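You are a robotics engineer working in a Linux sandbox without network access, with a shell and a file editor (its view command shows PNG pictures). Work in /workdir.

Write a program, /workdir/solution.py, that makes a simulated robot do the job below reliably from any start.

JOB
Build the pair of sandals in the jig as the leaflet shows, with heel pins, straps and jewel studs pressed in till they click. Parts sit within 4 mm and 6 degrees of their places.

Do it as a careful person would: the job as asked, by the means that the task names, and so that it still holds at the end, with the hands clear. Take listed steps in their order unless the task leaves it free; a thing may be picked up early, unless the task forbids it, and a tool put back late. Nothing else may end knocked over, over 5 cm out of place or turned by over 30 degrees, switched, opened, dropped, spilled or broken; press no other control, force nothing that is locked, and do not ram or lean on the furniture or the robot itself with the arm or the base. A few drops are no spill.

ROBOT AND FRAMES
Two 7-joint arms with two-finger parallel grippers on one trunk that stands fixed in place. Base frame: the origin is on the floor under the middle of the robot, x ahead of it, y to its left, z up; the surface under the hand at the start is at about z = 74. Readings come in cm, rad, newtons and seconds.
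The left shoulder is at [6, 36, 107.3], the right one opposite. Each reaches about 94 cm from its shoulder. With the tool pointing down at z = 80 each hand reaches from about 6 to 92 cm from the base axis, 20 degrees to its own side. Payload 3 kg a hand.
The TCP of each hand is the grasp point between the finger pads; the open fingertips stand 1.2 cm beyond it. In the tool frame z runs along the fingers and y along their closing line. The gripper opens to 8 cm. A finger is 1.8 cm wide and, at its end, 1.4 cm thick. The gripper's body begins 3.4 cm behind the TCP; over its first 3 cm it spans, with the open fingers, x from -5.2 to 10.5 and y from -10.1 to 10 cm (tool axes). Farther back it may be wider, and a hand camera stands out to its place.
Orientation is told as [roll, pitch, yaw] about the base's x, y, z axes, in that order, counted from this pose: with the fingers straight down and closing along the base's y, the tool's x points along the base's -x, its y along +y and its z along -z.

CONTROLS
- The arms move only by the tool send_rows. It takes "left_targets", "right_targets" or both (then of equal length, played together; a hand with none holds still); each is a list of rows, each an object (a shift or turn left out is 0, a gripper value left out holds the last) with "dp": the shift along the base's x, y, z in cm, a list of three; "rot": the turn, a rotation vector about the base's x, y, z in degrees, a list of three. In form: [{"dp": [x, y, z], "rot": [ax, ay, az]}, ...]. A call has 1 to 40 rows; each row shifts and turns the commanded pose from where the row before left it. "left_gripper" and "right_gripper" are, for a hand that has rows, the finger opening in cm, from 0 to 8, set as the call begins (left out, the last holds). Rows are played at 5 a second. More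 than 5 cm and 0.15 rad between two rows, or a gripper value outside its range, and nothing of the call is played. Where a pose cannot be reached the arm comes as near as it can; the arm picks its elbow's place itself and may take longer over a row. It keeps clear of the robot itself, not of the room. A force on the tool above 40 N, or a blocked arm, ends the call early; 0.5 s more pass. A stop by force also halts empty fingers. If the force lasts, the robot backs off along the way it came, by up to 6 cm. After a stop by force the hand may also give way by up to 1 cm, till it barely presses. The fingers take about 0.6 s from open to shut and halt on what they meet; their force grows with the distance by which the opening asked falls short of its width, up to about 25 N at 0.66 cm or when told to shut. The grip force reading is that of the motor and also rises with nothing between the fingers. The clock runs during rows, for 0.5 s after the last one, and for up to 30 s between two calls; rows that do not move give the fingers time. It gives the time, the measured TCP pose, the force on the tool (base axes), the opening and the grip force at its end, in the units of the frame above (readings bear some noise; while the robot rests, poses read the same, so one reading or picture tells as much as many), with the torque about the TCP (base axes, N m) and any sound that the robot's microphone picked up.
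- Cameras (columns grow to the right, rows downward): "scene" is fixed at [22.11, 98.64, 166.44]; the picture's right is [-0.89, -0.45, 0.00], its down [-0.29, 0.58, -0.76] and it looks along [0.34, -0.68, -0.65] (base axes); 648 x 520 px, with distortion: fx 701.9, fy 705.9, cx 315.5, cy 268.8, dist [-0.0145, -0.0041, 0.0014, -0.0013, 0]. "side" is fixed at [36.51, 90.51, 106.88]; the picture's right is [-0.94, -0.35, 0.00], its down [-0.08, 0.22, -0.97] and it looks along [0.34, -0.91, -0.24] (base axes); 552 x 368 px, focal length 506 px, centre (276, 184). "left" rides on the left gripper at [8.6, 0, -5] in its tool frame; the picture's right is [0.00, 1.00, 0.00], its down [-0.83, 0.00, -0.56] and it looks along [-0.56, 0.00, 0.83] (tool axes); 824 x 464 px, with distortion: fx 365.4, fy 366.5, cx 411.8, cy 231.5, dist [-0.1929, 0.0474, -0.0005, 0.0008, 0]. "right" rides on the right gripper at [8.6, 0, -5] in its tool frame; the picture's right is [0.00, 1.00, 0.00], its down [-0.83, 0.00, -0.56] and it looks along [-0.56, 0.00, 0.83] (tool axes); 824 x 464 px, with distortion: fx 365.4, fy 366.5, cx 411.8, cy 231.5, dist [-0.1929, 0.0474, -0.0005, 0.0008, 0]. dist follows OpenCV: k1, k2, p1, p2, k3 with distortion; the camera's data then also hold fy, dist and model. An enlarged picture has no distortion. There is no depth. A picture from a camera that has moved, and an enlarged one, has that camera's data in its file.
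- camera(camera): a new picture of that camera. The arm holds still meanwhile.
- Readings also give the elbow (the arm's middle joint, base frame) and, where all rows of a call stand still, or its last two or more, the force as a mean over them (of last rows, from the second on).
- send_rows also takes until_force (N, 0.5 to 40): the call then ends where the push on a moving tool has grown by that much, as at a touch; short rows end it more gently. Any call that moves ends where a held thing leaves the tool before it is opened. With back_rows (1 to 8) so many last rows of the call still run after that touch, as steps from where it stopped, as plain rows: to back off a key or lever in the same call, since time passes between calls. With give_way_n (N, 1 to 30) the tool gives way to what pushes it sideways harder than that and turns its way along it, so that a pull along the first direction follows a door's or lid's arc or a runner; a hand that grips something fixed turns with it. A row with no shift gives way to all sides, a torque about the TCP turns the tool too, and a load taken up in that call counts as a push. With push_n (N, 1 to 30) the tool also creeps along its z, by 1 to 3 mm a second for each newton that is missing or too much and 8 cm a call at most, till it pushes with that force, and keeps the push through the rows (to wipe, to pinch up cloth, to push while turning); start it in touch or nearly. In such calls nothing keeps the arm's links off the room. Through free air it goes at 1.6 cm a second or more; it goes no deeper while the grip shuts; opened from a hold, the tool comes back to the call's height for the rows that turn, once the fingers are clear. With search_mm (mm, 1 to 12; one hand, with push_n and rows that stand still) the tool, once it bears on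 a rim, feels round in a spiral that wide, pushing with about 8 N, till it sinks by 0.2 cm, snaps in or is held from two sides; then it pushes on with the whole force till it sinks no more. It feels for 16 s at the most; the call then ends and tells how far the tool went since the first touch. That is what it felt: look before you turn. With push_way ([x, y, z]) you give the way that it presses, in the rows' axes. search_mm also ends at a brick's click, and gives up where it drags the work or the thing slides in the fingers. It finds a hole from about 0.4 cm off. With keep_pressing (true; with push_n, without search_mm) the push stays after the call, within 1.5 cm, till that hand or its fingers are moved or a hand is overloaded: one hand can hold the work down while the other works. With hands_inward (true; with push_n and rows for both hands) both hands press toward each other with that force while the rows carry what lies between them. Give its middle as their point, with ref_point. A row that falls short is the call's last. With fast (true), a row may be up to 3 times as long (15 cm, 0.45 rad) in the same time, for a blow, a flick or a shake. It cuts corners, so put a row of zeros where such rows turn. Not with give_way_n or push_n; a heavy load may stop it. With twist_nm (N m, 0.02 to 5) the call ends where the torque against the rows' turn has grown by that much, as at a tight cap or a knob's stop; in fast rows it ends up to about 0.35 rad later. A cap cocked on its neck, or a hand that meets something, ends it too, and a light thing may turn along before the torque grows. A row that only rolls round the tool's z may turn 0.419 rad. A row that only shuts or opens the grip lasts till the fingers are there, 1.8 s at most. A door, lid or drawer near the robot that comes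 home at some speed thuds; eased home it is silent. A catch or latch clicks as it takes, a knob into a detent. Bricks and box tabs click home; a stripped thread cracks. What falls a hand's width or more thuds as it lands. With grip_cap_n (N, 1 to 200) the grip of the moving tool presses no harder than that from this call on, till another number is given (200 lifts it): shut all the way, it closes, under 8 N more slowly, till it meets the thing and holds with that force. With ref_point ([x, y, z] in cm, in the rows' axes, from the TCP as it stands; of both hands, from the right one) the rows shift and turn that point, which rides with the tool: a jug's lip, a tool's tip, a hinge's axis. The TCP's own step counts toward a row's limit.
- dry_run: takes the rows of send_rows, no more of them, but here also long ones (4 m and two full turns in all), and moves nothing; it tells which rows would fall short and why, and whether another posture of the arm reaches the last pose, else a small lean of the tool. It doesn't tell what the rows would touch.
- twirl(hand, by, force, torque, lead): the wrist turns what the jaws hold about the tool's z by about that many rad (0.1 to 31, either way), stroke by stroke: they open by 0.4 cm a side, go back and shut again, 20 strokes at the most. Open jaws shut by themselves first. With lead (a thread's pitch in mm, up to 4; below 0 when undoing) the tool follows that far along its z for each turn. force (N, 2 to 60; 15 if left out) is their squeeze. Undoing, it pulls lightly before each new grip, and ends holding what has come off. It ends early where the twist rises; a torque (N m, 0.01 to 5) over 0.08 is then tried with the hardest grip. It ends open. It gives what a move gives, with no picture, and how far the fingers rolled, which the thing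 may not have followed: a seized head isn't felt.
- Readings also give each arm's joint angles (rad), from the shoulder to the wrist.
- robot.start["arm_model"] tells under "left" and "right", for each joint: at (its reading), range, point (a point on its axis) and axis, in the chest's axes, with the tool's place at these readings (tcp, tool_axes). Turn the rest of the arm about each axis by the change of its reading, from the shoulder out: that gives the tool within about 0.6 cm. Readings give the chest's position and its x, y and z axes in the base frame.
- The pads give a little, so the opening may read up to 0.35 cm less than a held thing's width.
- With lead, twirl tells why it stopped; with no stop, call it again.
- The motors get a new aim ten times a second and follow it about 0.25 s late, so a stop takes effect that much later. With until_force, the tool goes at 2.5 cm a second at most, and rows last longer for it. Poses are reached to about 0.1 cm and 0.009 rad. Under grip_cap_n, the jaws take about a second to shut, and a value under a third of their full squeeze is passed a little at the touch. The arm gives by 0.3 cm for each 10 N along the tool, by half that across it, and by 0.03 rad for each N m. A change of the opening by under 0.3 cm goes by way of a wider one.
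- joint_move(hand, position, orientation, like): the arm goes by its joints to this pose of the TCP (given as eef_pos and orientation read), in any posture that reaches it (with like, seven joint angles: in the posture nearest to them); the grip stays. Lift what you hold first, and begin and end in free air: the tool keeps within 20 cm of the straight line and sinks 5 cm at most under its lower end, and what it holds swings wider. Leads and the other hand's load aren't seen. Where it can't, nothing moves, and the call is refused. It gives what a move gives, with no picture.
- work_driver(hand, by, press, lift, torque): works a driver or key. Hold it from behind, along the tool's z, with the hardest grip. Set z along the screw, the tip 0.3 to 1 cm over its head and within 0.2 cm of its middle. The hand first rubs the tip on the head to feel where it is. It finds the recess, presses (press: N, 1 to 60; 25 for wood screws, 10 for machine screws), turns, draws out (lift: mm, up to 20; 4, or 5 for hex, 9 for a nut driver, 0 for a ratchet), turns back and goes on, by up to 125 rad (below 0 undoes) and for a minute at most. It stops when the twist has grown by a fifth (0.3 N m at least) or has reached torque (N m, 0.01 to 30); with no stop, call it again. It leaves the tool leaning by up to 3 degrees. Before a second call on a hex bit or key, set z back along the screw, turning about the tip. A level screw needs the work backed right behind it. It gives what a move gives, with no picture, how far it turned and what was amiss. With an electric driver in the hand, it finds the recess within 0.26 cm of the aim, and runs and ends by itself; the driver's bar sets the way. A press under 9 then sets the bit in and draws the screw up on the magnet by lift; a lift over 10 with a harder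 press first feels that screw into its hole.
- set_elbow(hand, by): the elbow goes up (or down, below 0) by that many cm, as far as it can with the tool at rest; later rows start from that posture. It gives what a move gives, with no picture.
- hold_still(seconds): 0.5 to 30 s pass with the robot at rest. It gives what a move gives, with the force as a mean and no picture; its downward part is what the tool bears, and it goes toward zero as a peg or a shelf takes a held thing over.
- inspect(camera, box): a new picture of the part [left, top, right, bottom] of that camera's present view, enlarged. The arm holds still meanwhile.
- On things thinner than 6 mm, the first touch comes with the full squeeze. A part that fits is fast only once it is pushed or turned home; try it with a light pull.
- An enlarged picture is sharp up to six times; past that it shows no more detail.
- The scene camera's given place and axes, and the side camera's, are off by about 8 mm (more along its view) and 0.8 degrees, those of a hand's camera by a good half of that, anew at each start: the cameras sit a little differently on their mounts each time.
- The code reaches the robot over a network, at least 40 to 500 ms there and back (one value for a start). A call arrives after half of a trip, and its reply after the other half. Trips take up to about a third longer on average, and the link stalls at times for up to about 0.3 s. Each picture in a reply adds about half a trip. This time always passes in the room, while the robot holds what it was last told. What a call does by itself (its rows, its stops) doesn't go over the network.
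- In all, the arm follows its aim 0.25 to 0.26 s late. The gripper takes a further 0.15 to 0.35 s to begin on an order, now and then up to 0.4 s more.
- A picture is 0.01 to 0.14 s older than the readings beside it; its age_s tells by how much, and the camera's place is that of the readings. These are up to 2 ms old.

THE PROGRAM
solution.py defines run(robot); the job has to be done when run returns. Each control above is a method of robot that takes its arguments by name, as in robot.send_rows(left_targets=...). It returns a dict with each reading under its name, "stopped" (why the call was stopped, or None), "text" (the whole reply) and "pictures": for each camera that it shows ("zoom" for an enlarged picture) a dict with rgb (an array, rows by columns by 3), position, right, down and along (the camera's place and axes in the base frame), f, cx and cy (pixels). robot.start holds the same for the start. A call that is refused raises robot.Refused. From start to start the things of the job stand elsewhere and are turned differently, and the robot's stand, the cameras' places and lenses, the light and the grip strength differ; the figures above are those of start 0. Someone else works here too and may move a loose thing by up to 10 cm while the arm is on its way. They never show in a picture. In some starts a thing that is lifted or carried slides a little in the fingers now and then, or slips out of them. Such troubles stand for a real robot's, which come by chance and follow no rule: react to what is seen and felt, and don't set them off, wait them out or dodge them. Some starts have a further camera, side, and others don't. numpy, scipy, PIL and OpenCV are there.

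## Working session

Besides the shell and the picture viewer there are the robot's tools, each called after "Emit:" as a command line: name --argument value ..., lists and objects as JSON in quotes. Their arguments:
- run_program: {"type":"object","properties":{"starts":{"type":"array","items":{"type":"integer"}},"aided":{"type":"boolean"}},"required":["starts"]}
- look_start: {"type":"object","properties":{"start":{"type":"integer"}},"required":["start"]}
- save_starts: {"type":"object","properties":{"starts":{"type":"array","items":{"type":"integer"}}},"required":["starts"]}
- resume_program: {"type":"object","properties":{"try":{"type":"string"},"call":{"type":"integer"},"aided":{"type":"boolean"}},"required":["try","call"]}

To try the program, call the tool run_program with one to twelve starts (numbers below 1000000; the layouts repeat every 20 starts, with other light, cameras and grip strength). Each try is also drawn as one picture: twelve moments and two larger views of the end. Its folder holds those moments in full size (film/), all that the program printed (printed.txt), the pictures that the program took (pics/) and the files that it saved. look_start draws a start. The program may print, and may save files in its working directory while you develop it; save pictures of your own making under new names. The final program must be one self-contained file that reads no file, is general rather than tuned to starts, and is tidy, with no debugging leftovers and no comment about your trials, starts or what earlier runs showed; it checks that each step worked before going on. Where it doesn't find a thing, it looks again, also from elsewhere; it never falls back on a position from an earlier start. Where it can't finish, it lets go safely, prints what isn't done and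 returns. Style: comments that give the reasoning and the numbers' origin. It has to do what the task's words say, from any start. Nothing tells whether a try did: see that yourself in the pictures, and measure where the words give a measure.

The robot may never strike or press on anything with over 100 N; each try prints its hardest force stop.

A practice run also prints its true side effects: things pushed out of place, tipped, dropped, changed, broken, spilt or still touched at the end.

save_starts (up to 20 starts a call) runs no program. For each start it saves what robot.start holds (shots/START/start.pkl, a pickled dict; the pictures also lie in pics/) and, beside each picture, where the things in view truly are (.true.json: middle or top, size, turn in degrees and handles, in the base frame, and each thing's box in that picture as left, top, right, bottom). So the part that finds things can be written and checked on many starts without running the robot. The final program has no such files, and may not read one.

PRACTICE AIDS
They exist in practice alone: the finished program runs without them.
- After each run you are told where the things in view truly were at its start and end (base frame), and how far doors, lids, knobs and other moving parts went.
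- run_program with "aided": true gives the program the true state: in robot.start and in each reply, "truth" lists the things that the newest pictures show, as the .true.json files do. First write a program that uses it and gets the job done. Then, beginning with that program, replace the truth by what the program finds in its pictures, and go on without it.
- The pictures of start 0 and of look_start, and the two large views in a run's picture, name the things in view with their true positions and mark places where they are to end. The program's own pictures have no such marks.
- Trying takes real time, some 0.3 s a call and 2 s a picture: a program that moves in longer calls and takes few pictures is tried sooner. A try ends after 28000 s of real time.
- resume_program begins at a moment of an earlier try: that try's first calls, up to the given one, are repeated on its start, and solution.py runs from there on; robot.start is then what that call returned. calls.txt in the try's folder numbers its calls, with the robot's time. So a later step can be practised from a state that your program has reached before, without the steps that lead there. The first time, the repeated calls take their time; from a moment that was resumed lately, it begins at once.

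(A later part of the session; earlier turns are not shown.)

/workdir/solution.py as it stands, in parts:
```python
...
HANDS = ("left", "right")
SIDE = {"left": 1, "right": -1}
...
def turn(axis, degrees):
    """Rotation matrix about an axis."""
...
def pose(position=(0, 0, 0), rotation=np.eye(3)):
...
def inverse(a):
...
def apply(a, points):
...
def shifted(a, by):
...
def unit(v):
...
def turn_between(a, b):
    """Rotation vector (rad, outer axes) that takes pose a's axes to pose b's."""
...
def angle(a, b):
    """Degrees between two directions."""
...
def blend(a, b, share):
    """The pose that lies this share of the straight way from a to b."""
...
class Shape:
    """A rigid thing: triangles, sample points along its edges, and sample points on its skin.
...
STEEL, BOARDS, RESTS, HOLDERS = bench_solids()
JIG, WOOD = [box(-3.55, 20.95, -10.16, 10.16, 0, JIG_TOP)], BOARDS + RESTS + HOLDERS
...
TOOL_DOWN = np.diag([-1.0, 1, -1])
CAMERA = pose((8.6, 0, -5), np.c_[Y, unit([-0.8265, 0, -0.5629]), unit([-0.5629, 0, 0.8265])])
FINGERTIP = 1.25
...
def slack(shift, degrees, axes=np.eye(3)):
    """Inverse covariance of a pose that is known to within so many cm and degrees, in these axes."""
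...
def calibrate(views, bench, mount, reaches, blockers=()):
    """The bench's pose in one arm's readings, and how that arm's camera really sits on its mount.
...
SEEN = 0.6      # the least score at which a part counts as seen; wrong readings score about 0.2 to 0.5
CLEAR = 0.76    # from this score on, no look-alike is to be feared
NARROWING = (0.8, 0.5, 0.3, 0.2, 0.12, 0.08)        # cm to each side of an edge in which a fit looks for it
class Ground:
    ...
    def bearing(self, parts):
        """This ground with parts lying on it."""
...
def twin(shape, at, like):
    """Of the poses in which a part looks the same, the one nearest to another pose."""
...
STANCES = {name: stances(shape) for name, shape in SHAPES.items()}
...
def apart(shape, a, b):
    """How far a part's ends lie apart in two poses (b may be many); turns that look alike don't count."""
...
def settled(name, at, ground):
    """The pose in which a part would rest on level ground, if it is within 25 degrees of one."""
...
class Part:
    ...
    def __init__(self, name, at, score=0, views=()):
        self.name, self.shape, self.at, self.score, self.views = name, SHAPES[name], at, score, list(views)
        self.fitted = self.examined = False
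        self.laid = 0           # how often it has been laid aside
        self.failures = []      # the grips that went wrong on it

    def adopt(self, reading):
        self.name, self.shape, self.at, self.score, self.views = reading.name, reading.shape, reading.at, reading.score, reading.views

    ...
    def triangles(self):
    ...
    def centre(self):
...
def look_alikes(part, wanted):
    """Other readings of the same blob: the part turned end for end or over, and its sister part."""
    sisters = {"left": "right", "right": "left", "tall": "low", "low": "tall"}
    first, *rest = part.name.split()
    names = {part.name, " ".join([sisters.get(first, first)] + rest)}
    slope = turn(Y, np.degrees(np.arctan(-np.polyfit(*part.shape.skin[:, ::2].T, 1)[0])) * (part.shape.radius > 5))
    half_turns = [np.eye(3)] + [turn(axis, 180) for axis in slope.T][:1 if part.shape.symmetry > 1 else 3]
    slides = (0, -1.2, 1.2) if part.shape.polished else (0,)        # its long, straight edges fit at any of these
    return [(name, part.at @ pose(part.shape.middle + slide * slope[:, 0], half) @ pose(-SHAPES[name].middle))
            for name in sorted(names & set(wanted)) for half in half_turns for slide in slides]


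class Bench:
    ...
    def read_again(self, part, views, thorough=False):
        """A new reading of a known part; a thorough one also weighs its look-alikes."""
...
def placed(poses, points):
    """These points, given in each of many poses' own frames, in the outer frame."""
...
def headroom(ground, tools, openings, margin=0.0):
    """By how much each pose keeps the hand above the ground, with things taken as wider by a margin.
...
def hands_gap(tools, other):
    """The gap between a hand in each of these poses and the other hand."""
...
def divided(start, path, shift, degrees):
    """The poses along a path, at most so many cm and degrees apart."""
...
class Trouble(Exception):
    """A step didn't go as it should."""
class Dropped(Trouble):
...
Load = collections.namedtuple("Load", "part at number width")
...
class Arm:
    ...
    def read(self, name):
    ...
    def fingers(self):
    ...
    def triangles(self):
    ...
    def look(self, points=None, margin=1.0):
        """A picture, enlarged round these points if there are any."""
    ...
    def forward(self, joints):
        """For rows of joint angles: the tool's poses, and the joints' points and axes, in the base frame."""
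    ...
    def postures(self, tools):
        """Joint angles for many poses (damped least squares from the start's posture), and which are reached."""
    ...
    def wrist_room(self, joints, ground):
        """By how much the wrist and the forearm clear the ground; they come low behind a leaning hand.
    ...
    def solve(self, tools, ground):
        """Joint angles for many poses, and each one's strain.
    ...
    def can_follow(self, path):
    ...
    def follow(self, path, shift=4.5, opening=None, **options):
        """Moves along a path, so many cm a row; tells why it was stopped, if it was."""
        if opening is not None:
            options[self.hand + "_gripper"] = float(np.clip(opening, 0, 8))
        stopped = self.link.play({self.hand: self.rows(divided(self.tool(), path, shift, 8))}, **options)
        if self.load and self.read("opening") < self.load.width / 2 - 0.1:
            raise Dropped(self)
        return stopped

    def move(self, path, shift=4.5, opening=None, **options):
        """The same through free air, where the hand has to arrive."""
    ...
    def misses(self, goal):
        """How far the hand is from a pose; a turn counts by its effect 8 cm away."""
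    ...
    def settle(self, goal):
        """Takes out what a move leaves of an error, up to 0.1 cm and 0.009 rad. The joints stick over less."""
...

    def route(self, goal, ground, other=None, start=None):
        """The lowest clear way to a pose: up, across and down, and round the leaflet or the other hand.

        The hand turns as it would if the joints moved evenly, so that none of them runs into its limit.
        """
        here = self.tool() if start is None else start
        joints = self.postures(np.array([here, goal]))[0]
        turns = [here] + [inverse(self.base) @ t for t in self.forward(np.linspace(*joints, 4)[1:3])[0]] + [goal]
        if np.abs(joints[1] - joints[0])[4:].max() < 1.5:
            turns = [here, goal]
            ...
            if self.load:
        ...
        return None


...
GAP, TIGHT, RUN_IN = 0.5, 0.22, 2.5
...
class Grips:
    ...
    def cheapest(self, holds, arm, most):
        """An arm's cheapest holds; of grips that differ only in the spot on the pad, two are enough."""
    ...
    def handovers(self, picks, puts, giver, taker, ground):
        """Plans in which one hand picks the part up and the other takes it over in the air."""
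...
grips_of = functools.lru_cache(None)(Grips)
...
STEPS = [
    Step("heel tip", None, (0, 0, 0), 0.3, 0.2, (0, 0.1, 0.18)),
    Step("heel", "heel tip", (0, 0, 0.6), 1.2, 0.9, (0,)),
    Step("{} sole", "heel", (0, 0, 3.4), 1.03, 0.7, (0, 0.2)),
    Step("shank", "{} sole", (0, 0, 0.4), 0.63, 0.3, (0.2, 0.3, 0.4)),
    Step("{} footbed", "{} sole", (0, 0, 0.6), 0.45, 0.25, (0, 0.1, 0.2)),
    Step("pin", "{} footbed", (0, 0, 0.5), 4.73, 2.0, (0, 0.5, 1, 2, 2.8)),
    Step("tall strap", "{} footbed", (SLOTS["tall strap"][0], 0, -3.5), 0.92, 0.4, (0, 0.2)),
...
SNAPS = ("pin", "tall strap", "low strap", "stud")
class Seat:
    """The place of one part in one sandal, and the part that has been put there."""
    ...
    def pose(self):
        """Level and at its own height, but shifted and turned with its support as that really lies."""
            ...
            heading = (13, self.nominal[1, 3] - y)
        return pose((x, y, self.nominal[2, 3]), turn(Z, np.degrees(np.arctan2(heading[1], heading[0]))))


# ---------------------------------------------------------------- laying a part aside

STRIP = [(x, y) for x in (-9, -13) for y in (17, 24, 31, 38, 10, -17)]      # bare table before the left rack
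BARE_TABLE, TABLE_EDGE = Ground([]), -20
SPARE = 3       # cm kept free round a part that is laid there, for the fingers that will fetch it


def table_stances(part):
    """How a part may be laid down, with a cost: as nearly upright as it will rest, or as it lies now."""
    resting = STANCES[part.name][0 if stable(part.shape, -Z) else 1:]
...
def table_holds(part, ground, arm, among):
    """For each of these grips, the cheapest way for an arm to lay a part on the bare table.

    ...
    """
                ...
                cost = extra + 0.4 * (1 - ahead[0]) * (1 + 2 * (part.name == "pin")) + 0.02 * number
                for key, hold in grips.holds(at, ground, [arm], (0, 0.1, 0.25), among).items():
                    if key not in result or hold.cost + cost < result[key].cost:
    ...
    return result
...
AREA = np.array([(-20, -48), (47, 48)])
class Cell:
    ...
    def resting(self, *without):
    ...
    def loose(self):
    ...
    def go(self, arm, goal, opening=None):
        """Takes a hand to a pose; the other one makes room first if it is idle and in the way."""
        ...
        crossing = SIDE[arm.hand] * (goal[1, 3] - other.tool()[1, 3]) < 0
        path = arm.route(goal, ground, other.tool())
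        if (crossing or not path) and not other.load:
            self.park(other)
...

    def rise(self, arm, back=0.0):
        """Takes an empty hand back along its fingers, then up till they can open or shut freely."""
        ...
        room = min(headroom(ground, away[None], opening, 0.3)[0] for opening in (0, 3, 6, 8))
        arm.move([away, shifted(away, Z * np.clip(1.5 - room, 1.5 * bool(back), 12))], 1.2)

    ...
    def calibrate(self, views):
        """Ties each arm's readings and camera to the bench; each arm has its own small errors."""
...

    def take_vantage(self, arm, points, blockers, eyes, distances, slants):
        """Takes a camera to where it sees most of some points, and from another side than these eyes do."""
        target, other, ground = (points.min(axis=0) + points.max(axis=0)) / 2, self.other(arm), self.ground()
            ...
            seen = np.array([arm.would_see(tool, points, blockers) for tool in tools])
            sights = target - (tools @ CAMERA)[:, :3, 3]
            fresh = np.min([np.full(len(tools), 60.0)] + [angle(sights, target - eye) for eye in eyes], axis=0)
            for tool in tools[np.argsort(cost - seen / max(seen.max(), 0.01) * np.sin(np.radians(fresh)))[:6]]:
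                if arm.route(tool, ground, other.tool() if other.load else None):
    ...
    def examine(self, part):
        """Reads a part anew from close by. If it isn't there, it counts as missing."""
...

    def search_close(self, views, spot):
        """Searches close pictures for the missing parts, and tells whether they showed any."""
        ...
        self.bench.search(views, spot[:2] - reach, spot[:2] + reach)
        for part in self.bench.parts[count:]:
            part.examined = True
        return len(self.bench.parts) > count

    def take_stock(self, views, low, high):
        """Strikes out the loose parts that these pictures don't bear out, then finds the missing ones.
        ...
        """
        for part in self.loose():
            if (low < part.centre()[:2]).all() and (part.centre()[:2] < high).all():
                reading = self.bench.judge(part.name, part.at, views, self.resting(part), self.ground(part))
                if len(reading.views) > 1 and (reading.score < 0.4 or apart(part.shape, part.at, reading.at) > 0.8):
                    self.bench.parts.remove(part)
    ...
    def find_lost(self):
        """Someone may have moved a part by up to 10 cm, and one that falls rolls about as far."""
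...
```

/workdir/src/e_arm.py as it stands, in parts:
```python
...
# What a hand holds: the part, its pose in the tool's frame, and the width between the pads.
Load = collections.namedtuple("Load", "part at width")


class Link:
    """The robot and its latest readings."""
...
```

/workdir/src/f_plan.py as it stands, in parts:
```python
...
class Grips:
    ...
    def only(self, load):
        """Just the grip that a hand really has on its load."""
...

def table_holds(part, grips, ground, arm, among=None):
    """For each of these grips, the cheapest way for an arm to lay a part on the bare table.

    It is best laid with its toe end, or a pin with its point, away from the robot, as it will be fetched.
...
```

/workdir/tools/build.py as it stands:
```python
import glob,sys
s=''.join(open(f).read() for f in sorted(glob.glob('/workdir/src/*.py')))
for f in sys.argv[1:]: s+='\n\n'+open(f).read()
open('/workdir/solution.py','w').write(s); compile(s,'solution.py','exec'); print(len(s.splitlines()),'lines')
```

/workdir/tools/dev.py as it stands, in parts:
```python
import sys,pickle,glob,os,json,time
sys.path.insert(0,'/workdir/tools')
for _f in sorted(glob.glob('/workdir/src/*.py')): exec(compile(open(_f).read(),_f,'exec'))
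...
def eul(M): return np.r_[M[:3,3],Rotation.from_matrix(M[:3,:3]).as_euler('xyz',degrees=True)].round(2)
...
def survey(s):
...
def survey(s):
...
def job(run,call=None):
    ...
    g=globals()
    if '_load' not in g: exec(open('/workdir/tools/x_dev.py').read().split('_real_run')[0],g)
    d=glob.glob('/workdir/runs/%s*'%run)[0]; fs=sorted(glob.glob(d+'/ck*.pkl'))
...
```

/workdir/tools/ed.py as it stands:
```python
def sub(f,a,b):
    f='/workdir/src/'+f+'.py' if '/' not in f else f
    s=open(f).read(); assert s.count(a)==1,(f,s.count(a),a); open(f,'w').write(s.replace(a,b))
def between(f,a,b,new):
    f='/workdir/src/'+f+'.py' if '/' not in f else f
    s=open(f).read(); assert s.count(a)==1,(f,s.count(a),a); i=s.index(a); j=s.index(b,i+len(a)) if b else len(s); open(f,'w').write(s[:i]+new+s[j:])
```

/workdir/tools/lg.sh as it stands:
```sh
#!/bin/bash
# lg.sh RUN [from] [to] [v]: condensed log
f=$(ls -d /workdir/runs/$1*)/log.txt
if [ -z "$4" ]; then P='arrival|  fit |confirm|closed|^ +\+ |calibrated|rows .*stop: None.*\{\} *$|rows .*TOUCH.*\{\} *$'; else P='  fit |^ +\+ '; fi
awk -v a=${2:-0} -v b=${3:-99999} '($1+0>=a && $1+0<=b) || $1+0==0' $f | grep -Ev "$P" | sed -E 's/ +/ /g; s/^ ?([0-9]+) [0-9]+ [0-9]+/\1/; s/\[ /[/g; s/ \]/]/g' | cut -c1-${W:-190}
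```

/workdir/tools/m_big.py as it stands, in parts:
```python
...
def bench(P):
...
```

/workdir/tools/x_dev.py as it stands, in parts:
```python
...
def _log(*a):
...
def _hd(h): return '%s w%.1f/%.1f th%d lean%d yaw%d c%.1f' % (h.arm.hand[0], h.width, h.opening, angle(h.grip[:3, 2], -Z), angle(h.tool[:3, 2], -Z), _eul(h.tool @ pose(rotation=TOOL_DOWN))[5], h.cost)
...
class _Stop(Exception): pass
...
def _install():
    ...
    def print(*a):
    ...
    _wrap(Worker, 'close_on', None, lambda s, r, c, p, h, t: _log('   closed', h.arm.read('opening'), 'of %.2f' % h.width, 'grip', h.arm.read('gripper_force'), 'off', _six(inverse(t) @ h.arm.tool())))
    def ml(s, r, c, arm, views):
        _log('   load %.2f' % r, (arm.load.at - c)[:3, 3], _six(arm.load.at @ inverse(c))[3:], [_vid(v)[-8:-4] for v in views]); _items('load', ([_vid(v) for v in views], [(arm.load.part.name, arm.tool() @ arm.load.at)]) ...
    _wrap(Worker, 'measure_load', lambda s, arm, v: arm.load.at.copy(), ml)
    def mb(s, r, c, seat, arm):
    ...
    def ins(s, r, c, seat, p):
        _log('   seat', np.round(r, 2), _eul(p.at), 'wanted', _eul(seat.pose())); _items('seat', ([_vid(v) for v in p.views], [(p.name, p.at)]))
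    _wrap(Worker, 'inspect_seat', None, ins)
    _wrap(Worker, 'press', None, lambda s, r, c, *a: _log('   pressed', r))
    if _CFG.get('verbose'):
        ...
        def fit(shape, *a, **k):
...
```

```bash
cd /workdir && cp -r src src_bak1 && cat > /tmp/e1.py <<'EOF'
import sys; sys.path.insert(0,'/workdir/tools')
from ed import *
# ---- arm
sub('e_arm','''        if self.load and self.read("opening") < self.load.width / 2 - 0.1:
            raise Dropped(self)''','''        if self.load and ("left the tool" in str(stopped) or self.read("opening") < min(0.12, self.load.width - 0.4)):
            raise Dropped(self)''')
between('e_arm','    def route(self, goal',None,'''    def route(self, goal, ground, other=None, start=None, margin=MARGINS[0]):
        """The lowest way to a pose that keeps a margin: up, across and down, and round the leaflet or the other hand.

        The hand turns as it would if the joints moved evenly, so that none of them runs into its limit.
        """
        here = self.tool() if start is None else start
        joints = self.postures(np.array([here, goal]))[0]
        turns = [here] + [inverse(self.base) @ t for t in self.forward(np.linspace(*joints, 4)[1:3])[0]] + [goal]
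        if np.abs(joints[1] - joints[0])[4:].max() < 1.5:
            turns = [here, goal]
        for height, limit in itertools.product((0, 8, 11, 14, 18, 22, 27), (99, 22)):
            lifted = [shifted(end, Z * max(height - end[2, 3], 0)) for end in (here, goal)]
            ends = [end[:3, 3] - X * max(end[0, 3] - limit, 0) for end in lifted]
            across = [pose(p, t[:3, :3]) for p, t in zip(np.linspace(*ends, len(turns)), turns)]
            poses = np.array([lifted[0]] + divided(lifted[0], across + lifted[1:], 1.5, 6))
            room = min(headroom(ground, poses, opening, margin).min() for opening in (2, 8))
            if self.load:
                points = placed(poses, apply(self.load.at, self.load.part.shape.points[::3]))
                room = min(room, (points[..., 2] - ground.at(points, 1 + 1.25 * margin)).min())
            if room > 1.2 and (other is None or hands_gap(np.r_[poses, [goal]], other).min() > 1.5):
                if self.wrist_room(self.postures(poses[::2])[0], ground).min() > 0.6 + 0.75 * margin:
                    return [lifted[0]] + across + [lifted[1], goal]
        return None

    def any_route(self, goal, ground, other=None, start=None):
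        """A route with the widest margin that there is room for, and the cm a row at which it may be followed."""
        for margin in MARGINS:
            path = self.route(goal, ground, other, start, margin)
            if path:
                return path, 1.5 + 2.5 * margin
        return None, 0
''')
sub('e_arm','''Load = collections.namedtuple("Load", "part at width")
''','''Load = collections.namedtuple("Load", "part at width")
# cm that a hand on its way keeps from things beside it. It cuts corners, so with less room it goes more slowly.
MARGINS = (1.2, 0.5, 0)
''')
# ---- cell
between('g_cell','        path = arm.route(goal, ground, other.tool())\n        if (crossing','    def rise(','''        if not other.load and (crossing or not arm.route(goal, ground, other.tool())):
            self.park(other)
        path, shift = arm.any_route(goal, ground, other.tool())
        if not path:
            raise Trouble(f"there is no clear way for the {arm.hand} hand")
        arm.move(path, shift, opening)

    def park(self, arm):
        """Out to the side, before the shoulder and well above the table."""
        goal = pose(apply(inverse(arm.base), (44, 44 * SIDE[arm.hand], 98)), TOOL_DOWN)
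        if arm.misses(goal) > 1:
            path, shift = arm.any_route(goal, self.ground())
            arm.move(path or [shifted(arm.tool(), 10 * Z - 10 * X), goal], shift or 2)

''')
sub('g_cell','''        arm.move([away, shifted(away, Z * np.clip(1.5 - room, 1.5 * bool(back), 12))], 1.2)''',
'''        if back or room < 1:
            arm.move([away, shifted(away, Z * np.clip(1.5 - room, 1.5, 12))], 1.2)''')
sub('g_cell','''    def take_vantage(self, arm, points, blockers, eyes, distances, slants):
        """Takes a camera to where it sees most of some points, and from another side than these eyes do."""''',
'''    def take_vantage(self, arm, points, blockers, eyes, distances, slants, axes=(1, 1, 1)):
        """Takes a camera to where it sees most of some points, and crosswise, in these axes, to how other eyes do."""''')
sub('g_cell','''            sights = target - (tools @ CAMERA)[:, :3, 3]
            fresh = np.min([np.full(len(tools), 60.0)] + [angle(sights, target - eye) for eye in eyes], axis=0)
            for tool in tools[np.argsort(cost - seen / max(seen.max(), 0.01) * np.sin(np.radians(fresh)))[:6]]:''',
'''            sights, fresh = unit((target - (tools @ CAMERA)[:, :3, 3]) * axes), 0.87        # the sine of 60 degrees
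            for eye in eyes:
                fresh = np.minimum(fresh, np.linalg.norm(np.cross(sights, unit((target - eye) * axes)), axis=1))
            for tool in tools[np.argsort(cost - seen / max(seen.max(), 0.01) * fresh)[:6]]:''')
sub('g_cell','''        for part in self.bench.parts[count:]:
            part.examined = True
''','')
# ---- search
sub('d_search','''        self.laid = 0           # how often it has been laid aside
''','''        self.laid = 0           # how often it has been laid aside
        self.checks = 0         # how often it has been checked in a seat since it was put there
''')
sub('d_search','''    slides = (0, -1.2, 1.2) if part.shape.polished else (0,)        # its long, straight edges fit at any of these
    return''','''    slides = (0, -1.2, 1.2) if part.shape.polished else (0,)        # its long, straight edges fit at any of these
    if part.shape.radius < 1.5:        # all but a ball, so any stance may be the true one
        return [(part.name, pose(part.centre(), turn(Z, heading) @ stance) @ pose(-part.shape.centre))
                for stance in STANCES[part.name] for heading in range(0, 360, 360 if abs(stance[2, 2]) > 0.99 else 60)]
    return''')
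# ---- plan
sub('f_plan','''def table_holds(part, grips, ground, arm, among=None):
    """For each of these grips, the cheapest way for an arm to lay a part on the bare table.
''','''def table_holds(part, grips, ground, arm, among=None, lifts=(0, 0.1, 0.25)):
    """For each of these grips, the cheapest way for an arm to lay a part on the bare table.
''')
sub('f_plan','grips.holds(at, ground, [arm], (0, 0.1, 0.25), among)','grips.holds(at, ground, [arm], lifts, among)')
sub('f_plan','4.73, 2.0, (0, 0.5, 1, 2, 2.8)','4.73, 0.7, (0, 0.5, 1, 2, 2.8)')
sub('f_plan','''        return pose((x, y, self.nominal[2, 3]), turn(Z, np.degrees(np.arctan2(heading[1], heading[0]))))
''','''        return pose((x, y, self.nominal[2, 3]), turn(Z, np.degrees(np.arctan2(heading[1], heading[0]))))

    def error(self, part):
        """How far a part's corners lie beside this seat at the most, and how far above it."""
        moved = apply(part.at - twin(part.shape, self.pose(), part.at), part.shape.hull)
        return np.linalg.norm(moved[:, :2], axis=1).max(), moved[:, 2].max()

    def takes(self, part):
        """Whether a part stands in this seat's holes, if not all the way down."""
        beside, above = self.error(part)
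        return part.name == self.name and beside < 0.35 + 0.12 * above and above < self.step.entry + 0.1
''')
EOF
python /tmp/e1.py && cat > src/h_work.py <<'EOF'


# ---------------------------------------------------------------- handling a part

JIG_SHAPE = Shape(JIG + STEEL, step=0.15)
TOUCH = 5       # N; well over the force reading's noise of about 1 N, and too little to do harm
HOVER = 1.6     # cm between a part and its support while the two are measured


class Shifted(Trouble):
    def __init__(self, seat):
        super().__init__(f"the {seat} doesn't lie as it did")
        self.seat = seat


class Worker(Cell):
    """Picks parts up, passes them on, lays them aside, seats them and presses them home."""

    def pick(self, part, hold):
        arm = hold.arm
        self.go(arm, shifted(hold.tool @ pose(-RUN_IN * Z), 3 * Z), hold.opening)
        tool = self.confirm(part, arm) @ hold.tool
        self.close_on(part, hold, tool)
        if arm.follow([shifted(arm.tool(), 2.2 * Z)], 0.5, until_force=15) and arm.tool()[2, 3] < tool[2, 3] + 1.5:
            self.let_go(arm, hold.opening)
            raise Trouble(f"the {part.name} is caught on something")
        view = arm.look(apply(arm.tool() @ arm.load.at, part.shape.hull))
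        if self.measure_load(arm, [view], inverse(hold.square) @ hold.grip) < 0.35:
            arm.follow([tool], 0.4, until_force=TOUCH)
            self.let_go(arm, hold.opening)
            raise Trouble(f"the {part.name} isn't in the hand as it should be")

    def confirm(self, part, arm):
        """Checks from just above it that a part still lies as it did; returns the small shift in its reading."""
        view = arm.look(apply(part.at, part.shape.hull))
        blockers = self.bench.blockers(self.resting(part), part.centre())
        _, score, visible = fit(part.shape, part.at, [view], NARROWING[2:], slack(0.08, 1.5), blockers)
        reading = self.bench.read_again(part, part.views[:3] + [view])
        new = twin(part.shape, reading.at, part.at)
        if (score < 0.45 and visible > 0.2) or apart(part.shape, part.at, new) > 0.4:
            raise Trouble(f"the {part.name} doesn't lie as it did")
        change, part.at = new @ inverse(part.at), new
        return change

    def close_on(self, part, hold, tool):
        """Brings the open fingers round a part and shuts them. They may touch what it lies on."""
        arm = hold.arm
        arm.move([tool @ pose(-RUN_IN * Z)], 1.5)
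        if arm.follow([tool], 0.45, until_force=TOUCH):
            short = apply(inverse(arm.tool()), tool[:3, 3])[2]
            if short > 0.4:
                self.rise(arm, RUN_IN - short)
                raise Trouble(f"the fingers met something on their way to the {part.name}")
            tool = tool @ pose(-(max(short, 0) + 0.04) * Z)
        arm.settle(tool)
        arm.follow([], opening=0, rest=3)
        skew = angle(hold.grip[:3, 1], hold.square[:3, 1])        # a skewed part gets narrower if it turns square
        if not hold.width - 0.45 - skew / 25 < arm.read("opening") < hold.width + 0.3 + skew / 100:
            arm.follow([], opening=max(hold.opening, arm.read("opening") + 0.5), rest=3)
            self.rise(arm, RUN_IN)
            raise Trouble(f"the fingers didn't close on the {part.name} as they should")
        arm.load = Load(part, inverse(arm.tool()) @ part.at, arm.read("opening") + 0.1)

    def let_go(self, arm, opening):
        """Opens the fingers and takes them away; the part stays where the hand had it."""
        part = arm.load.part
        part.at, part.checks, arm.load = arm.tool() @ arm.load.at, 0, None
        part.doubt()
        arm.follow([], opening=max(opening, arm.read("opening") + 0.5), rest=3)
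        self.rise(arm, RUN_IN)

    def measure_load(self, arm, views, square=pose()):
        """Finds how a part really sits in the hand, and tells how much of its outline bears that out.

        If it isn't as expected it has turned square to the pads, slid along them or turned about the closing line.
        """
        part, tool = arm.load.part, arm.tool()
        blockers = self.bench.blockers(self.resting(), tool[:3, 3]) + [a.triangles() for a in self.arms]
        starts = [pose()] + [blend(pose(), square, 0.5), square] * (not np.allclose(square, pose()))
        slips = [pose(rotation=turn(Y, degrees)) for degrees in (7, -7, 15, -15, 30, -30)]
        slips += [pose(shift) for shift in (0.8 * Z, 0.8 * X, -0.8 * X, -0.8 * Z)]
        known, best = slack((0.4, 0.15, 0.4), (4, 10, 4), tool[:3, :3]), None
        for number, slip in enumerate(starts + slips, 1):
            found = fit(part.shape, tool @ slip @ arm.load.at, views, NARROWING[1:], known, blockers, tool[:3, 3])
            if best is None or found[1] > best[1] + 0.05:
                best = found
            if best[1] > SEEN and number >= len(starts):
                break
        if best[1] > 0.35:
            part.at = twin(part.shape, best[0], tool @ arm.load.at)
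            arm.load = arm.load._replace(at=inverse(tool) @ part.at)
        return best[1]

    def lay_down(self, arm):
        """Lowers the held part till it touches the bare table, or till the fingers all but do, and lets go."""
        part, ground = arm.load.part, self.ground()
        grips = grips_of(part.name).only(arm.load)
        holds = table_holds(part, grips, ground, arm, lifts=(0, 0.1, 0.25, 0.5, 1, 2))
        if holds:
            tool = min(holds.values(), key=lambda hold: hold.cost).tool
        else:       # no stance suits the way it is held, so it goes down as it hangs
            spots = [(x, y * SIDE[arm.hand], 0) for x, y in STRIP]
            tools = np.array([pose(spot, arm.tool()[:3, :3]) for spot in spots])
            points = placed(tools, apply(arm.load.at, part.shape.points))
            tool = tools[(ground.at(points, SPARE).max(axis=1) + (points[..., 0].min(axis=1) < TABLE_EDGE + 2)).argmin()]
        opening, points = min(arm.load.width + 2 * GAP, 8), apply(tool @ arm.load.at, part.shape.points)
        tool = shifted(tool, -Z * min((points[:, 2] - ground.at(points, 0)).min(), headroom(ground, tool[None], opening)[0]))
        self.go(arm, shifted(tool, 2 * Z))
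        arm.follow([tool], 0.3, until_force=3)
        self.let_go(arm, opening)
        level = settled(part.name, part.at, self.ground(part))
        part.at, part.laid = part.at if level is None else level, part.laid + 1

    def pass_on(self, plan):
        """One hand holds the part out, and the other takes it."""
        giver, taker, part = plan.pick.arm, plan.put.arm, plan.pick.arm.load.part
        self.park(taker)
        self.go(giver, twin(part.shape, plan.meeting, plan.meeting @ plan.pick.grip @ giver.load.at) @ inverse(giver.load.at))
        take = plan.meeting @ plan.put.grip
        self.approach(taker, take @ pose(-6 * Z), plan.put.opening)
        try:
            hull = apply(giver.tool() @ giver.load.at, part.shape.hull)
            if self.measure_load(giver, [arm.look(hull) for arm in self.arms]) < 0.4:
                raise Trouble(f"the {part.name} isn't in the hand as it should be")
            self.close_on(part, plan.put, twin(part.shape, part.at, plan.meeting) @ plan.put.grip)
        except Trouble:
            taker.move([take @ pose(-14 * Z)], 2)
            raise
        giver.load = None
        giver.follow([], opening=plan.pick.width + 2 * GAP, rest=3)
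        giver.move([giver.tool() @ pose(-3 * Z)], 1)
        giver.move([giver.tool() @ pose(-9 * Z)])
        self.park(giver)
        if self.measure_load(taker, [taker.look(apply(part.at, part.shape.hull))]) < 0.35:
            raise Trouble(f"the {part.name} isn't in the hand as it should be")

    def approach(self, arm, goal, opening):
        """Goes to a pose close to the other hand, the last stretch along the fingers."""
        path = arm.route(goal @ pose(-9 * Z), self.ground(), self.other(arm).tool())
        if not path:
            raise Trouble(f"there is no clear way for the {arm.hand} hand")
        arm.move(path + [goal], opening=opening)

    def aim(self, seat, hold, height):
        """The tool's pose that has the held part so high over its seat."""
        load = hold.arm.load
        return shifted(twin(load.part.shape, seat.pose(), hold.tool @ load.at), height * Z) @ inverse(load.at)

    def least_height(self, seat, hold):
        """How near to its seat the hand can bring a part, as it now holds it, and still open."""
        tool, load = self.aim(seat, hold, 0), hold.arm.load
        room = min(headroom(self.ground(), tool[None], opening)[0] for opening in (load.width, hold.opening))
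        if -room > seat.step.lifts[-1] + 0.16:
            raise Trouble(f"the fingers would be in the way of the {load.part.name}")
        return max(seat.step.lifts[0], -room - 0.04)

    def surroundings(self, seat):
        """The support's edges within 5 cm of a seat."""
        edges = apply(seat.support.part.at, seat.support.part.shape.edge) if seat.support else JIG_SHAPE.edge
        return edges[np.linalg.norm(edges - seat.nominal[:3, 3], axis=1) < 5]

    def watch(self, arm, seat, part):
        """Has the other hand's camera look at a part and its seat, crosswise to this hand's own camera."""
        wanted = np.r_[apply(part.at, part.shape.edge[::1 + len(part.shape.edge) // 300]), self.surroundings(seat)[::2] + 0.05 * Z]
        blockers = self.bench.blockers(self.resting(part), part.centre()) + [arm.triangles()]
        self.take_vantage(self.other(arm), wanted, blockers, [(arm.tool() @ CAMERA)[:3, 3]], (32, 40), (45, 57, 68), (1, 1, 0))

    def measure_both(self, seat, arm):
        """Measures a part and its support in the same two pictures, so that the cameras' errors cancel."""
        part, support = arm.load.part, seat.support.part if seat.support else None
        part.at = arm.tool() @ arm.load.at
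        focus = np.r_[apply(part.at, part.shape.hull), self.surroundings(seat)]
        views = [a.look(focus, 0.7) for a in self.arms]
        if self.measure_load(arm, views) < 0.4:
            raise Trouble(f"the {part.name} isn't in the hand as it should be")
        blockers = self.bench.blockers(self.resting(support), seat.nominal[:3, 3]) + [a.triangles() for a in self.arms]
        blockers.append(part.triangles())
        if support:
            at, score, _ = fit(support.shape, support.at, views, NARROWING[2:], slack(0.12, (0.3, 0.3, 1.5)), blockers,
                               seat.nominal[:3, 3])
            if score < 0.35:
                raise Shifted(seat.support)
            support.at = at
        else:
            seat.jig = fit(JIG_SHAPE, pose(), views, NARROWING[3:], slack(0.06, 0.05), blockers[1:], seat.nominal[:3, 3])[0]
        return views

    def insert(self, seat, hold):
        """Lines the held part up over its seat and lowers it in.

        Once it is in its holes it is never drawn back: it would lift what it sticks in.
        """
        arm, part, step = hold.arm, hold.arm.load.part, seat.step
        self.least_height(seat, hold)
        self.go(arm, self.aim(seat, hold, step.entry + HOVER))
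        part.at = arm.tool() @ arm.load.at
        self.watch(arm, seat, part)
        stuck = None
        for _ in range(5):
            try:
                self.measure_both(seat, arm)
            except Shifted:
                if stuck is not None:       # the support has come up with it
                    arm.follow([stuck], 0.25, until_force=TOUCH)
                    self.let_go(arm, hold.opening)
                raise
            above, ready = (self.aim(seat, hold, step.entry + height) for height in (HOVER, 0.3))
            if arm.misses(above) > 0.5:
                arm.move([above], 1)
                continue
            lift = self.least_height(seat, hold)
            arm.move([ready], 0.8)
            arm.settle(ready)
            for force in (TOUCH, 15):
                arm.follow([self.aim(seat, hold, lift - 0.04)], max(0.12, step.entry / 16), until_force=force)
                height = (arm.tool() @ arm.load.at - seat.pose())[2, 3]
                entered = height < max(lift + 0.2, step.entry - step.guide)
                if not entered or height < lift + 0.5:
                    break
            if entered:
                return self.let_go(arm, hold.opening)
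            stuck = arm.tool()
            arm.move([above], 0.6)
        raise Trouble(f"the {part.name} won't go in")

    def inspect_seat(self, seat, part):
        """Reads a part in its seat anew, as both cameras see it."""
        views = [arm.look(apply(part.at, part.shape.hull), 1.5) for arm in self.arms]
        blockers = self.bench.blockers(self.resting(part), part.centre()) + [arm.triangles() for arm in self.arms]
        place = twin(part.shape, seat.pose(), part.at)
        at, score, _ = max((fit(part.shape, start, views, NARROWING[1:], slack(0.3, 3), blockers)
                            for start in (place, blend(place, part.at, 0.5), part.at)), key=lambda found: found[1])
        if score < 0.45:
            raise Trouble(f"the {part.name} isn't in its place")
        part.at, part.views = twin(part.shape, at, place), views

    def press(self, arm, seat, part, forces):
        """Presses on a part with the shut fingers, harder by steps till it clicks."""
        crown = part.shape.skin[np.hypot(*part.shape.skin[:, :2].T) < 0.6, 2].max()
        top, ground = apply(part.at, crown * Z), self.ground(part)
        home = np.r_[top[:2], seat.nominal[2, 3] + crown + FINGERTIP]
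        tools = np.array([pose(home, turn(Z, heading) @ TOOL_DOWN) for heading in range(-165, 181, 15)])
        joints, strain = arm.solve(tools, ground)
        cost = strain + 0.3 * np.abs(joints - arm.read("joint angles")).max(axis=1)
        cost += 10 * (headroom(ground, tools, 0, 0.3) < 0.1) + 10 * (hands_gap(tools, self.other(arm).tool()) < 2)
        tool = tools[cost.argmin()]
        above = shifted(tool, Z * (part.points()[:, 2].max() + FINGERTIP + 0.7 - home[2]))
        self.go(arm, shifted(above, 1.5 * Z), 0)
        arm.move([above], 1)
        arm.follow([shifted(tool, -0.3 * Z)], 0.3, until_force=TOUCH)
        for force in forces:
            arm.follow([], rest=10, push_n=force)
            if "click" in self.link.heard:
                break
        arm.move([shifted(arm.tool(), 4 * Z)], 1.5)
        arm.follow([], opening=8, rest=2)
        self.watch(arm, seat, part)
EOF
cat > src/i_job.py <<'EOF'


# ---------------------------------------------------------------- the order of the work

def on_jig(part):
    """Whether a part lies on the jig, or so near that it would be in the way of the fingers."""
    x, y, _ = part.points().T
    return ((x > -5) & (x < 22) & (np.abs(y) < 11)).any()


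class Job(Worker):
    """Fills the seats in the leaflet's order, and makes good what goes wrong on the way."""

    def __init__(self, robot):
        super().__init__(robot)
        self.seats = []
        for step, side in itertools.product(STEPS, HANDS):
            self.seats.append(Seat(step, side, self.seats))

    def begin(self):
        views = self.survey()
        self.calibrate(views)
        self.take_stock(views, *AREA)

    def work(self):
        """Makes one move after another; after a setback it first finds out how things stand."""
        setbacks = 0
        while setbacks < 20:
            try:
                self.put_right()
                seat = next((seat for seat in self.seats if not seat.part), None)
                if seat is None:
                    return
                self.advance(seat)
            except (Trouble, self.link.robot.Refused) as trouble:
                print("Setback:", trouble)
                setbacks += 1
                self.take_note(trouble)

    def take_note(self, trouble):
        """What falls may knock the top part off a stack, and what has shifted takes along what lies on it."""
        if isinstance(trouble, Dropped):
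            self.bench.parts.remove(trouble.arm.load.part)
            self.lost.append(trouble.arm.tool()[:3, 3])
            trouble.arm.load = None
            for side in HANDS:
                self.reopen([seat for seat in self.seats if seat.side == side and seat.part][-1:])
        if isinstance(trouble, Shifted):
            self.reopen([seat for seat in self.seats[self.seats.index(trouble.seat):] if seat.side == trouble.seat.side])

    def reopen(self, seats):
        """Has the parts in these seats looked at again, unless a pin holds them together."""
        for seat in seats:
            if seat.part and not any(s.part and s.side == seat.side and s.name == "pin" for s in self.seats):
                seat.part.fitted, seat.part.checks = False, 0
                seat.part.doubt()
                seat.part = None

    def put_right(self):
        """Frees the hands, looks at whatever may no longer be where it was, and finishes what stands in a seat."""
        for arm in sorted(self.arms, key=lambda arm: bool(arm.load)):
            self.lay_down(arm) if arm.load else self.rise(arm)
        self.examine_unclear()
        self.find_lost()
        for seat, part in itertools.product(self.seats, self.loose()):
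            if seat.is_next() and not part.fitted and seat.takes(part) and part.checks < (5 if seat.name in SNAPS else 2):
                self.finish(seat, part, self.arms[HANDS.index(seat.side)])

    def advance(self, seat):
        """One move toward filling a seat."""
        parts = [part for part in self.loose() if part.name == seat.name]
        if not parts:
            self.bench.phantoms.clear()
            self.take_stock(self.survey(), *AREA)
            if seat.name not in [part.name for part in self.loose()]:
                raise Trouble(f"no {seat.name} is to be seen")
            return
        part = max(parts, key=lambda p: 100 * on_jig(p) + SIDE[seat.side] * p.centre()[1])
        in_the_way = [other for other in self.loose() if other is not part and on_jig(other)]
        if in_the_way:
            self.move_part(max(in_the_way, key=lambda p: p.points()[:, 2].max()))
        else:
            self.move_part(part, seat)

    def move_part(self, part, seat=None, waiting=()):
        """Takes a part to its seat, or aside if there is none; or first takes away a part that is in its way."""
        if not part.examined and part.name in ("shank", "stud"):     # the overview shows too little of them
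            return self.examine(part)
        neighbours = sorted((p for p in self.loose() if p is not part and p not in waiting),
                            key=lambda p: cKDTree(p.points()).query(part.points()[::5])[0].min())[:4]
        for other in neighbours:
            points = part.points()
            if (BARE_TABLE.bearing([other]).at(points, 0) > points[:, 2] + 0.5).mean() > 0.02:
                return self.move_part(other, None, (*waiting, part))
        for skewed in (False, True):
            for plan, goal in self.plans(part, seat, skewed)[:5]:
                if self.within_reach(plan):
                    return self.carry_out(part, plan, goal)
            for without in [[other] for other in neighbours] + [neighbours]:
                if without and self.plans(part, seat, skewed, without):
                    return self.move_part(without[0], None, (*waiting, part))
        raise Trouble(f"the hands can't get at the {part.name}")

    def plans(self, part, seat, skewed, without=()):
        """The ways to move a part, best first, each with the seat at which it ends, if it does.

        How a part will sit in a skewed grip isn't known beforehand, so with one it is only laid aside.
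        """
        grips, ground = grips_of(part.name, skewed), self.ground(part, *without)
        picks = grips.holds(part.at, ground, self.arms)
        for key, hold in picks.items():
            repeats = sum(np.abs(hold.grip - grip).max() < 0.5 for grip in part.failures)
            picks[key] = hold._replace(cost=hold.cost + 0.7 * repeats)
        plans, puts = [], {}
        if seat and not skewed:
            puts = grips.holds(seat.pose(), ground, self.arms, seat.step.lifts, upright=3)
            plans = [(plan.cost, plan, seat) for plan in grips.plans(picks, puts)]
            if not puts:
                return []
        if min([plan[0] for plan in plans], default=np.inf) > 4:
            for arm in self.arms:
                among = np.array([hold.number for hold in grips.cheapest(picks, arm, 50)], int)
                aside = table_holds(part, grips, self.ground(*without), arm, among) if len(among) else {}
                plans += [(plan.cost + 3 + 3 * part.laid, plan, None) for plan in grips.plans(picks, aside)]
                if puts and len(among):
                    plans += [(plan.cost + 2.5, plan, seat) for plan in grips.handovers(picks, puts, arm, self.other(arm), ground)]
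        kept = []
        for _, plan, goal in sorted(plans, key=lambda plan: plan[0]):
            if all(plan.pick.arm is not k.pick.arm or np.linalg.norm(turn_between(plan.pick.tool, k.pick.tool)) > 0.2 for k, _ in kept):
                kept.append((plan, goal))
        return kept[:8]

    def within_reach(self, plan):
        """Asks the robot whether the arm can follow the whole way; its own choice of posture decides that."""
        arm, ground = plan.pick.arm, self.ground()
        self.park(self.other(arm))
        end = plan.put.tool if plan.meeting is None else plan.meeting @ plan.pick.grip
        there, onward = arm.any_route(plan.pick.tool, ground)[0], arm.any_route(end, ground, start=plan.pick.tool)[0]
        return bool(there and onward) and arm.can_follow(there + onward)

    def carry_out(self, part, plan, seat):
        part.failures.append(plan.pick.grip)
        try:
            self.pick(part, plan.pick)
        finally:
            part.doubt()
        if plan.meeting is not None:
            self.pass_on(plan)
        if seat:
            self.link.heard = ""
            self.insert(seat, plan.put)
            self.inspect_seat(seat, part)
            self.finish(seat, part, plan.put.arm)
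        else:
            self.lay_down(plan.put.arm)
        part.failures.pop()

    def finish(self, seat, part, arm):
        """Presses a part that stands in its seat home, if it is one that clicks or isn't quite down, and checks it."""
        part.checks += 1
        part.doubt()
        if not seat.takes(part):
            raise Trouble(f"the {part.name} lies beside its place")
        if seat.name in SNAPS or seat.error(part)[1] > 0.15:
            self.press(arm, seat, part, (12, 20, 30) if seat.name in SNAPS else (8,))
            self.inspect_seat(seat, part)
        beside, above = seat.error(part)
        if beside > 0.35 or above > 0.2:
            raise Trouble(f"the {part.name} isn't down in its place")
        seat.part, part.fitted = part, True
        print("Done:", seat)


def run(robot):
    job = Job(robot)
    job.begin()
    job.work()
    for arm in job.arms:
        job.park(arm)
EOF
cat > /tmp/e2.py <<'EOF'
import sys; sys.path.insert(0,'/workdir/tools')
from ed import *
sub('d_search','''    def adopt(self, reading):''','''    def doubt(self):
        """It may have moved, so it is to be looked at again before it is handled."""
        self.score, self.examined = 0, False

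    def adopt(self, reading):''')
sub('f_plan','''    def error(self, part):''','''    def is_next(self):
        return not self.part and (not self.support or self.support.part)

    def error(self, part):''')
sub('f_plan','''        moved = apply(part.at - twin(part.shape, self.pose(), part.at), part.shape.hull)''','''        moved = apply(part.at, part.shape.hull) - apply(twin(part.shape, self.pose(), part.at), part.shape.hull)''')
sub('g_cell','''        for part in self.loose():
            if part.score < CLEAR and not part.examined:
                self.examine(part)
        for doubt in doubts:''','''        self.examine_unclear()
        for doubt in doubts:''')
sub('g_cell','''    def search_close(self''','''    def examine_unclear(self):
        for part in self.loose():
            if part.score < CLEAR and not part.examined:
                self.examine(part)

    def search_close(self''')
f='/workdir/tools/x_dev.py'
sub(f,'''    def ml(s, r, c, arm, views):''','''    def ml(s, r, c, arm, views, *a):''')
sub(f,'''lambda s, arm, v: arm.load.at.copy(), ml''','''lambda s, arm, v, *a: arm.load.at.copy(), ml''')
sub(f,'''_log('   seat', np.round(r, 2),''','''_log('   seat', np.round(seat.error(p), 2),''')
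sub(f,'''_log('   pressed', r))''','''_log('   pressed', 'click' in s.link.heard))''')
EOF
python /tmp/e2.py && python tools/build.py tools/x_dev.py && python -m pyflakes solution.py 2>/dev/null | head; cat > /tmp/t.py <<'EOF'
import sys; sys.path.insert(0,'/workdir/tools')
from dev import *
j=job('013_start21',291)
seat=[s for s in j.seats if not s.part][0]; print(seat)
for p in j.loose(): print(p.name,eul(p.at),p.score)
p=[p for p in j.loose() if p.name=='pin'][0]
t=time.time(); print([(round(pl.cost,1),_hd(pl.pick),_hd(pl.put),str(g)) for pl,g in j.plans(p,seat,False)],time.time()-t)
EOF
OMP_NUM_THREADS=1 python /tmp/t.py; echo '{"setbacks":2,"verbose":1,"fits":1,"seconds":2400,"resume":"/workdir/runs/013_start21/ck0291.pkl"}' > devcfg.json
```

```text
2515 lines
pin of the left sandal
pin [  16.04   14.68    2.56    1.34   63.44 -159.99] 0.8465770852474555
low strap [ 42.05 -33.05   0.93  -0.01  -0.06  80.66] 0.850200636229302
tall strap [ 24.42 -26.8    1.55   0.05  -0.02  -0.05] 0.8281460624179774
tall strap [ 37.09  32.68   0.96   0.03   0.04 172.5 ] 0.7905731841918862
low strap [23.14 22.48  1.35  0.03 -0.09 25.24] 0.7783353575110293
pin [-11.05  16.59   1.76 -56.18  55.2  123.05] 0.859791782565059
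stud [21.92 14.71  1.03  0.02 -0.02 39.74] 0.9722767900472414
stud [ 17.42 -39.77   0.66  -0.01   0.04 -40.09] 0.9952709182359946Traceback (most recent call last):
  File "/tmp/t.py", line 7, in <module>
    t=time.time(); print([(round(pl.cost,1),_hd(pl.pick),_hd(pl.put),str(g)) for pl,g in j.plans(p,seat,False)],time.time()-t)
                                            ^^^
NameError: name '_hd' is not defined
```

Emit:
resume_program --try "013_start21" --call 291 --aided true

```text
start 21: the program ran to its end; ended at 610 s after 15 calls; force stops 0; side effects: pair pin r is still touched; picture: runs/014_start21/film.png
truly, at the start (base frame, cm): heel tip middle [79.5, 1.8, 75.3], turned 4.0 degrees; pegged heel middle [80.3, 9.4, 76.6], turned -1.0 degrees; left slotted sole middle [53.6, -1.2, 77.4], turned -102.0 degrees; bent shank middle [76.0, 35.3, 74.1], turned -4.0 degrees; left footbed middle [60.0, 25.6, 76.3], turned -102.0 degrees; heel tip middle [79.1, -7.6, 75.3], turned -120.0 degrees; pegged heel middle [79.4, -15.0, 76.6], turned 0.0 degrees; right slotted sole middle [61.1, -19.5, 77.3], turned 0.0 degrees; bent shank middle [49.5, -44.6, 74.1], turned -7.0 degrees; right footbed middle [61.1, -30.6, 77.2], turned 0.0 degrees; padded heel pin middle [70.4, 12.3, 75.6], turned -72.0 degrees; tall silver strap middle [89.7, 29.7, 76.8], turned -7.0 degrees; low glitter strap middle [75.7, 19.5, 76.3], turned 25.0 degrees; jewel stud middle [74.5, 11.7, 75.2], turned -112.0 degrees; padded heel pin middle [65.7, -6.8, 75.7], turned 134.0 degrees; tall silver strap middle [77.0, -29.8, 77.4], turned 0.0 degrees
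truly, at the end (base frame, cm): heel tip middle [80.8, 4.5, 75.3], turned 3.0 degrees; pegged heel middle [80.1, 9.5, 76.6], turned 3.0 degrees; left slotted sole middle [60.2, 2.0, 76.6], turned 0.0 degrees; bent shank middle [76.0, 35.3, 74.1], turned -4.0 degrees; left footbed middle [60.0, 25.6, 76.3], turned -102.0 degrees; heel tip middle [52.3, -8.0, 75.7], turned 0.0 degrees; pegged heel middle [52.2, -8.0, 77.6], turned 0.0 degrees; right slotted sole middle [61.0, -8.0, 77.1], turned 0.0 degrees; bent shank middle [49.3, -46.3, 74.1], turned -21.0 degrees; right footbed middle [61.1, -30.6, 77.2], turned 0.0 degrees; padded heel pin middle [70.4, 12.3, 75.6], turned -72.0 degrees; tall silver strap middle [89.7, 29.7, 76.8], turned -7.0 degrees; low glitter strap middle [75.7, 19.5, 76.3], turned 25.0 degrees; jewel stud middle [74.5, 11.7, 75.2], turned -112.0 degrees; padded heel pin middle [53.0, 2.0, 83.9], turned -77.0 degrees; tall silver strap middle [77.0, -29.8, 77.4], turned 0.0 degrees
292 Setback: the left hand didn't arrive (out of reach)
306 Setback: the left footbed of the left sandal doesn't lie as it did
```

View /workdir/runs/014_start21/film.png

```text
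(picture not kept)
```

```bash
cd /workdir; ls runs/014_start21 | head -30; head -5 runs/014_start21/calls.txt; tail -20 runs/014_start21/calls.txt; cat runs/014_start21/printed.txt | head; tools/lg.sh 014 0 999 v | head -40
```

```text
calls.txt
ck0291.pkl
ck0292.pkl
ck0306.pkl
film
film.png
log.txt
o0296_confirm.pkl
o0302_load.pkl
o0306_load.pkl
pics
printed.txt
solution.py
start.pkl
v001.pkl
v002.pkl
v003.pkl
v004.pkl
1 3.3 s send_rows
2 3.4 s camera
3 3.7 s camera
4 6.3 s send_rows
5 6.4 s camera
287 573.1 s send_rows
288 575.0 s send_rows
289 576.9 s send_rows
290 577.0 s inspect
291 577.3 s inspect
292 586.0 s send_rows
293 590.4 s send_rows
294 590.8 s dry_run
295 593.3 s send_rows
296 593.5 s inspect
297 595.6 s send_rows
298 597.6 s send_rows
299 598.7 s send_rows
300 600.4 s send_rows
301 602.2 s send_rows
302 602.4 s inspect
303 606.8 s send_rows
304 609.7 s send_rows
305 609.8 s inspect
306 610.1 s inspect
292 Setback: the left hand didn't arrive (out of reach)
306 Setback: the left footbed of the left sandal doesn't lie as it did
292 rows left 18 {} stop: None F [0.3, -0.1, 0.3] op 7.97 {} 
292 arrival [0.1 -0.02 -1.35 0.41 -0.47 -0.06]
292 ## Setback: the left hand didn't arrive (out of reach)
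293 rows left 2 {} stop: None F [-0.1, -0.8, -0.1] op 7.97 {} 
293 arrival [-0.01 -0.05 0.02 -0.11 0.16 -0.06]
294 PLAN pin [-11.05 16.59 1.76 -56.18 55.2 123.05] -> pin of the left sandal 3.6 r w3.4/4.4 th36 lean35 yaw-175 c1.4 | r w3.4/4.4 th36 lean36 yaw-179 c2.1 
295 rows right 7 {'right_gripper': 4.38} stop: None F [0.6, -0.9, -0.2] op 4.44 {} 
295 arrival [-0.1 -0.1 -0.1 -0.27 0.05 0.13]
296 confirm [0. 0.05 0.02] [-0. -0. 0.]
297 rows right 4 {} stop: None F [0.2, 0.3, -0.1] op 4.44 {} 
297 arrival [0.07 0.08 0.08 0.35 0.04 0.05]
298 rows right 7 {'until_force': 5} stop: None F [1.2, 0.0, -0.1] op 4.44 {} 
298 arrival [-0.03 0.07 -0. -0.11 0.04 -0.28]
299 rows right 2 {} stop: None F [-0.3, -0.2, 0.1] op 4.44 {} 
299 arrival [-0.04 -0.05 -0. 0.05 0.04 0.47]
300 rows right 3 {'right_gripper': 0.0} stop: None F [-0.5, -1.0, 0.3] op 3.18 {} 
300 closed 3.18 of 3.38 grip 41.7 off [-0.05 -0.04 0.01 0.05 0.04 0.47]
301 rows right 6 {'until_force': 15} stop: None F [0.7, 0.4, 0.2] op 3.18 {} 
301 arrival [0.04 0.01 -0.05 0. 0. 0.]
302 load 0.59 [-0.32 0.01 0.12] [-6.3 1.13 4.58] ['v002']
303 rows right 13 {} stop: None F [0.6, -0.2, -0.6] op 3.18 {} 
303 arrival [0.05 0.04 0.06 -0.04 -0.24 -0.11]
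304 rows left 9 {'left_gripper': 8.0} stop: None F [-0.3, 0.1, 0.3] op 7.97 {} 
304 arrival [0.07 0.03 -0.08 0.36 0.1 0.08]
306 load 0.90 [0.34 -0.03 -0.16] [-1.4 -0.19 1.09] ['v003', 'v004']
306 ## Setback: the left footbed of the left sandal doesn't lie as it did
306 stopped by config
306 end, cpu 13 rss 301
```

```bash
cd /workdir && echo '{"setbacks":4,"verbose":1,"fits":1,"seconds":2000}' > devcfg.json && OMP_NUM_THREADS=1 timeout 550 python tools/t_reach.py 0 4 11 13 16 19 2>&1 | cut -c1-170
```

```text
L4 shank [ -5.8 -17.9   0.1] yaw 84 tilt 17 dist 54.8 SKEW 435 r w1.6/2.6 th23 lean13 c0.9 room14.3 g1.3 roll12 6.1s
L11 pin [ 41.1 -30.1   0.9] yaw -125 tilt 71 dist 94.4 SKEW 91 r w0.6/1.6 th77 lean48 c2.4 room6.0 g2.8 roll9 1.7s
L11 low strap [40.6 28.   1.9] yaw 85 tilt 0 dist 92.7 SKEW 60 l w1.8/2.8 th51 lean51 c2.2 room5.8 g2.8 roll8 4.5s
L11 stud [ 13.8 -44.4   0.7] yaw -66 tilt 34 dist 68.6 SKEW 29 r w2.0/3.0 th32 lean3 c0.3 room5.9 g2.1 roll3 3.4s
L13 tall strap [38.6 27.4  2.8] yaw 166 tilt 0 dist 90.7 SKEW 458 l w7.2/8.0 th30 lean29 c1.0 room8.4 g2.1 roll12 5.4s
L16 tall strap [ 40.6 -28.6   2.8] yaw 60 tilt 0 dist 94.4 SKEW 37 r w1.1/2.1 th51 lean51 c2.1 room7.8 g3.3 roll8 0.4s
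L19 pin [ 39.7 -32.9   0.9] yaw -8 tilt 71 dist 92.8  6 r w0.4/0.9 th90 lean32 c3.0 room8.8 g2.0 roll18 0.2s
```

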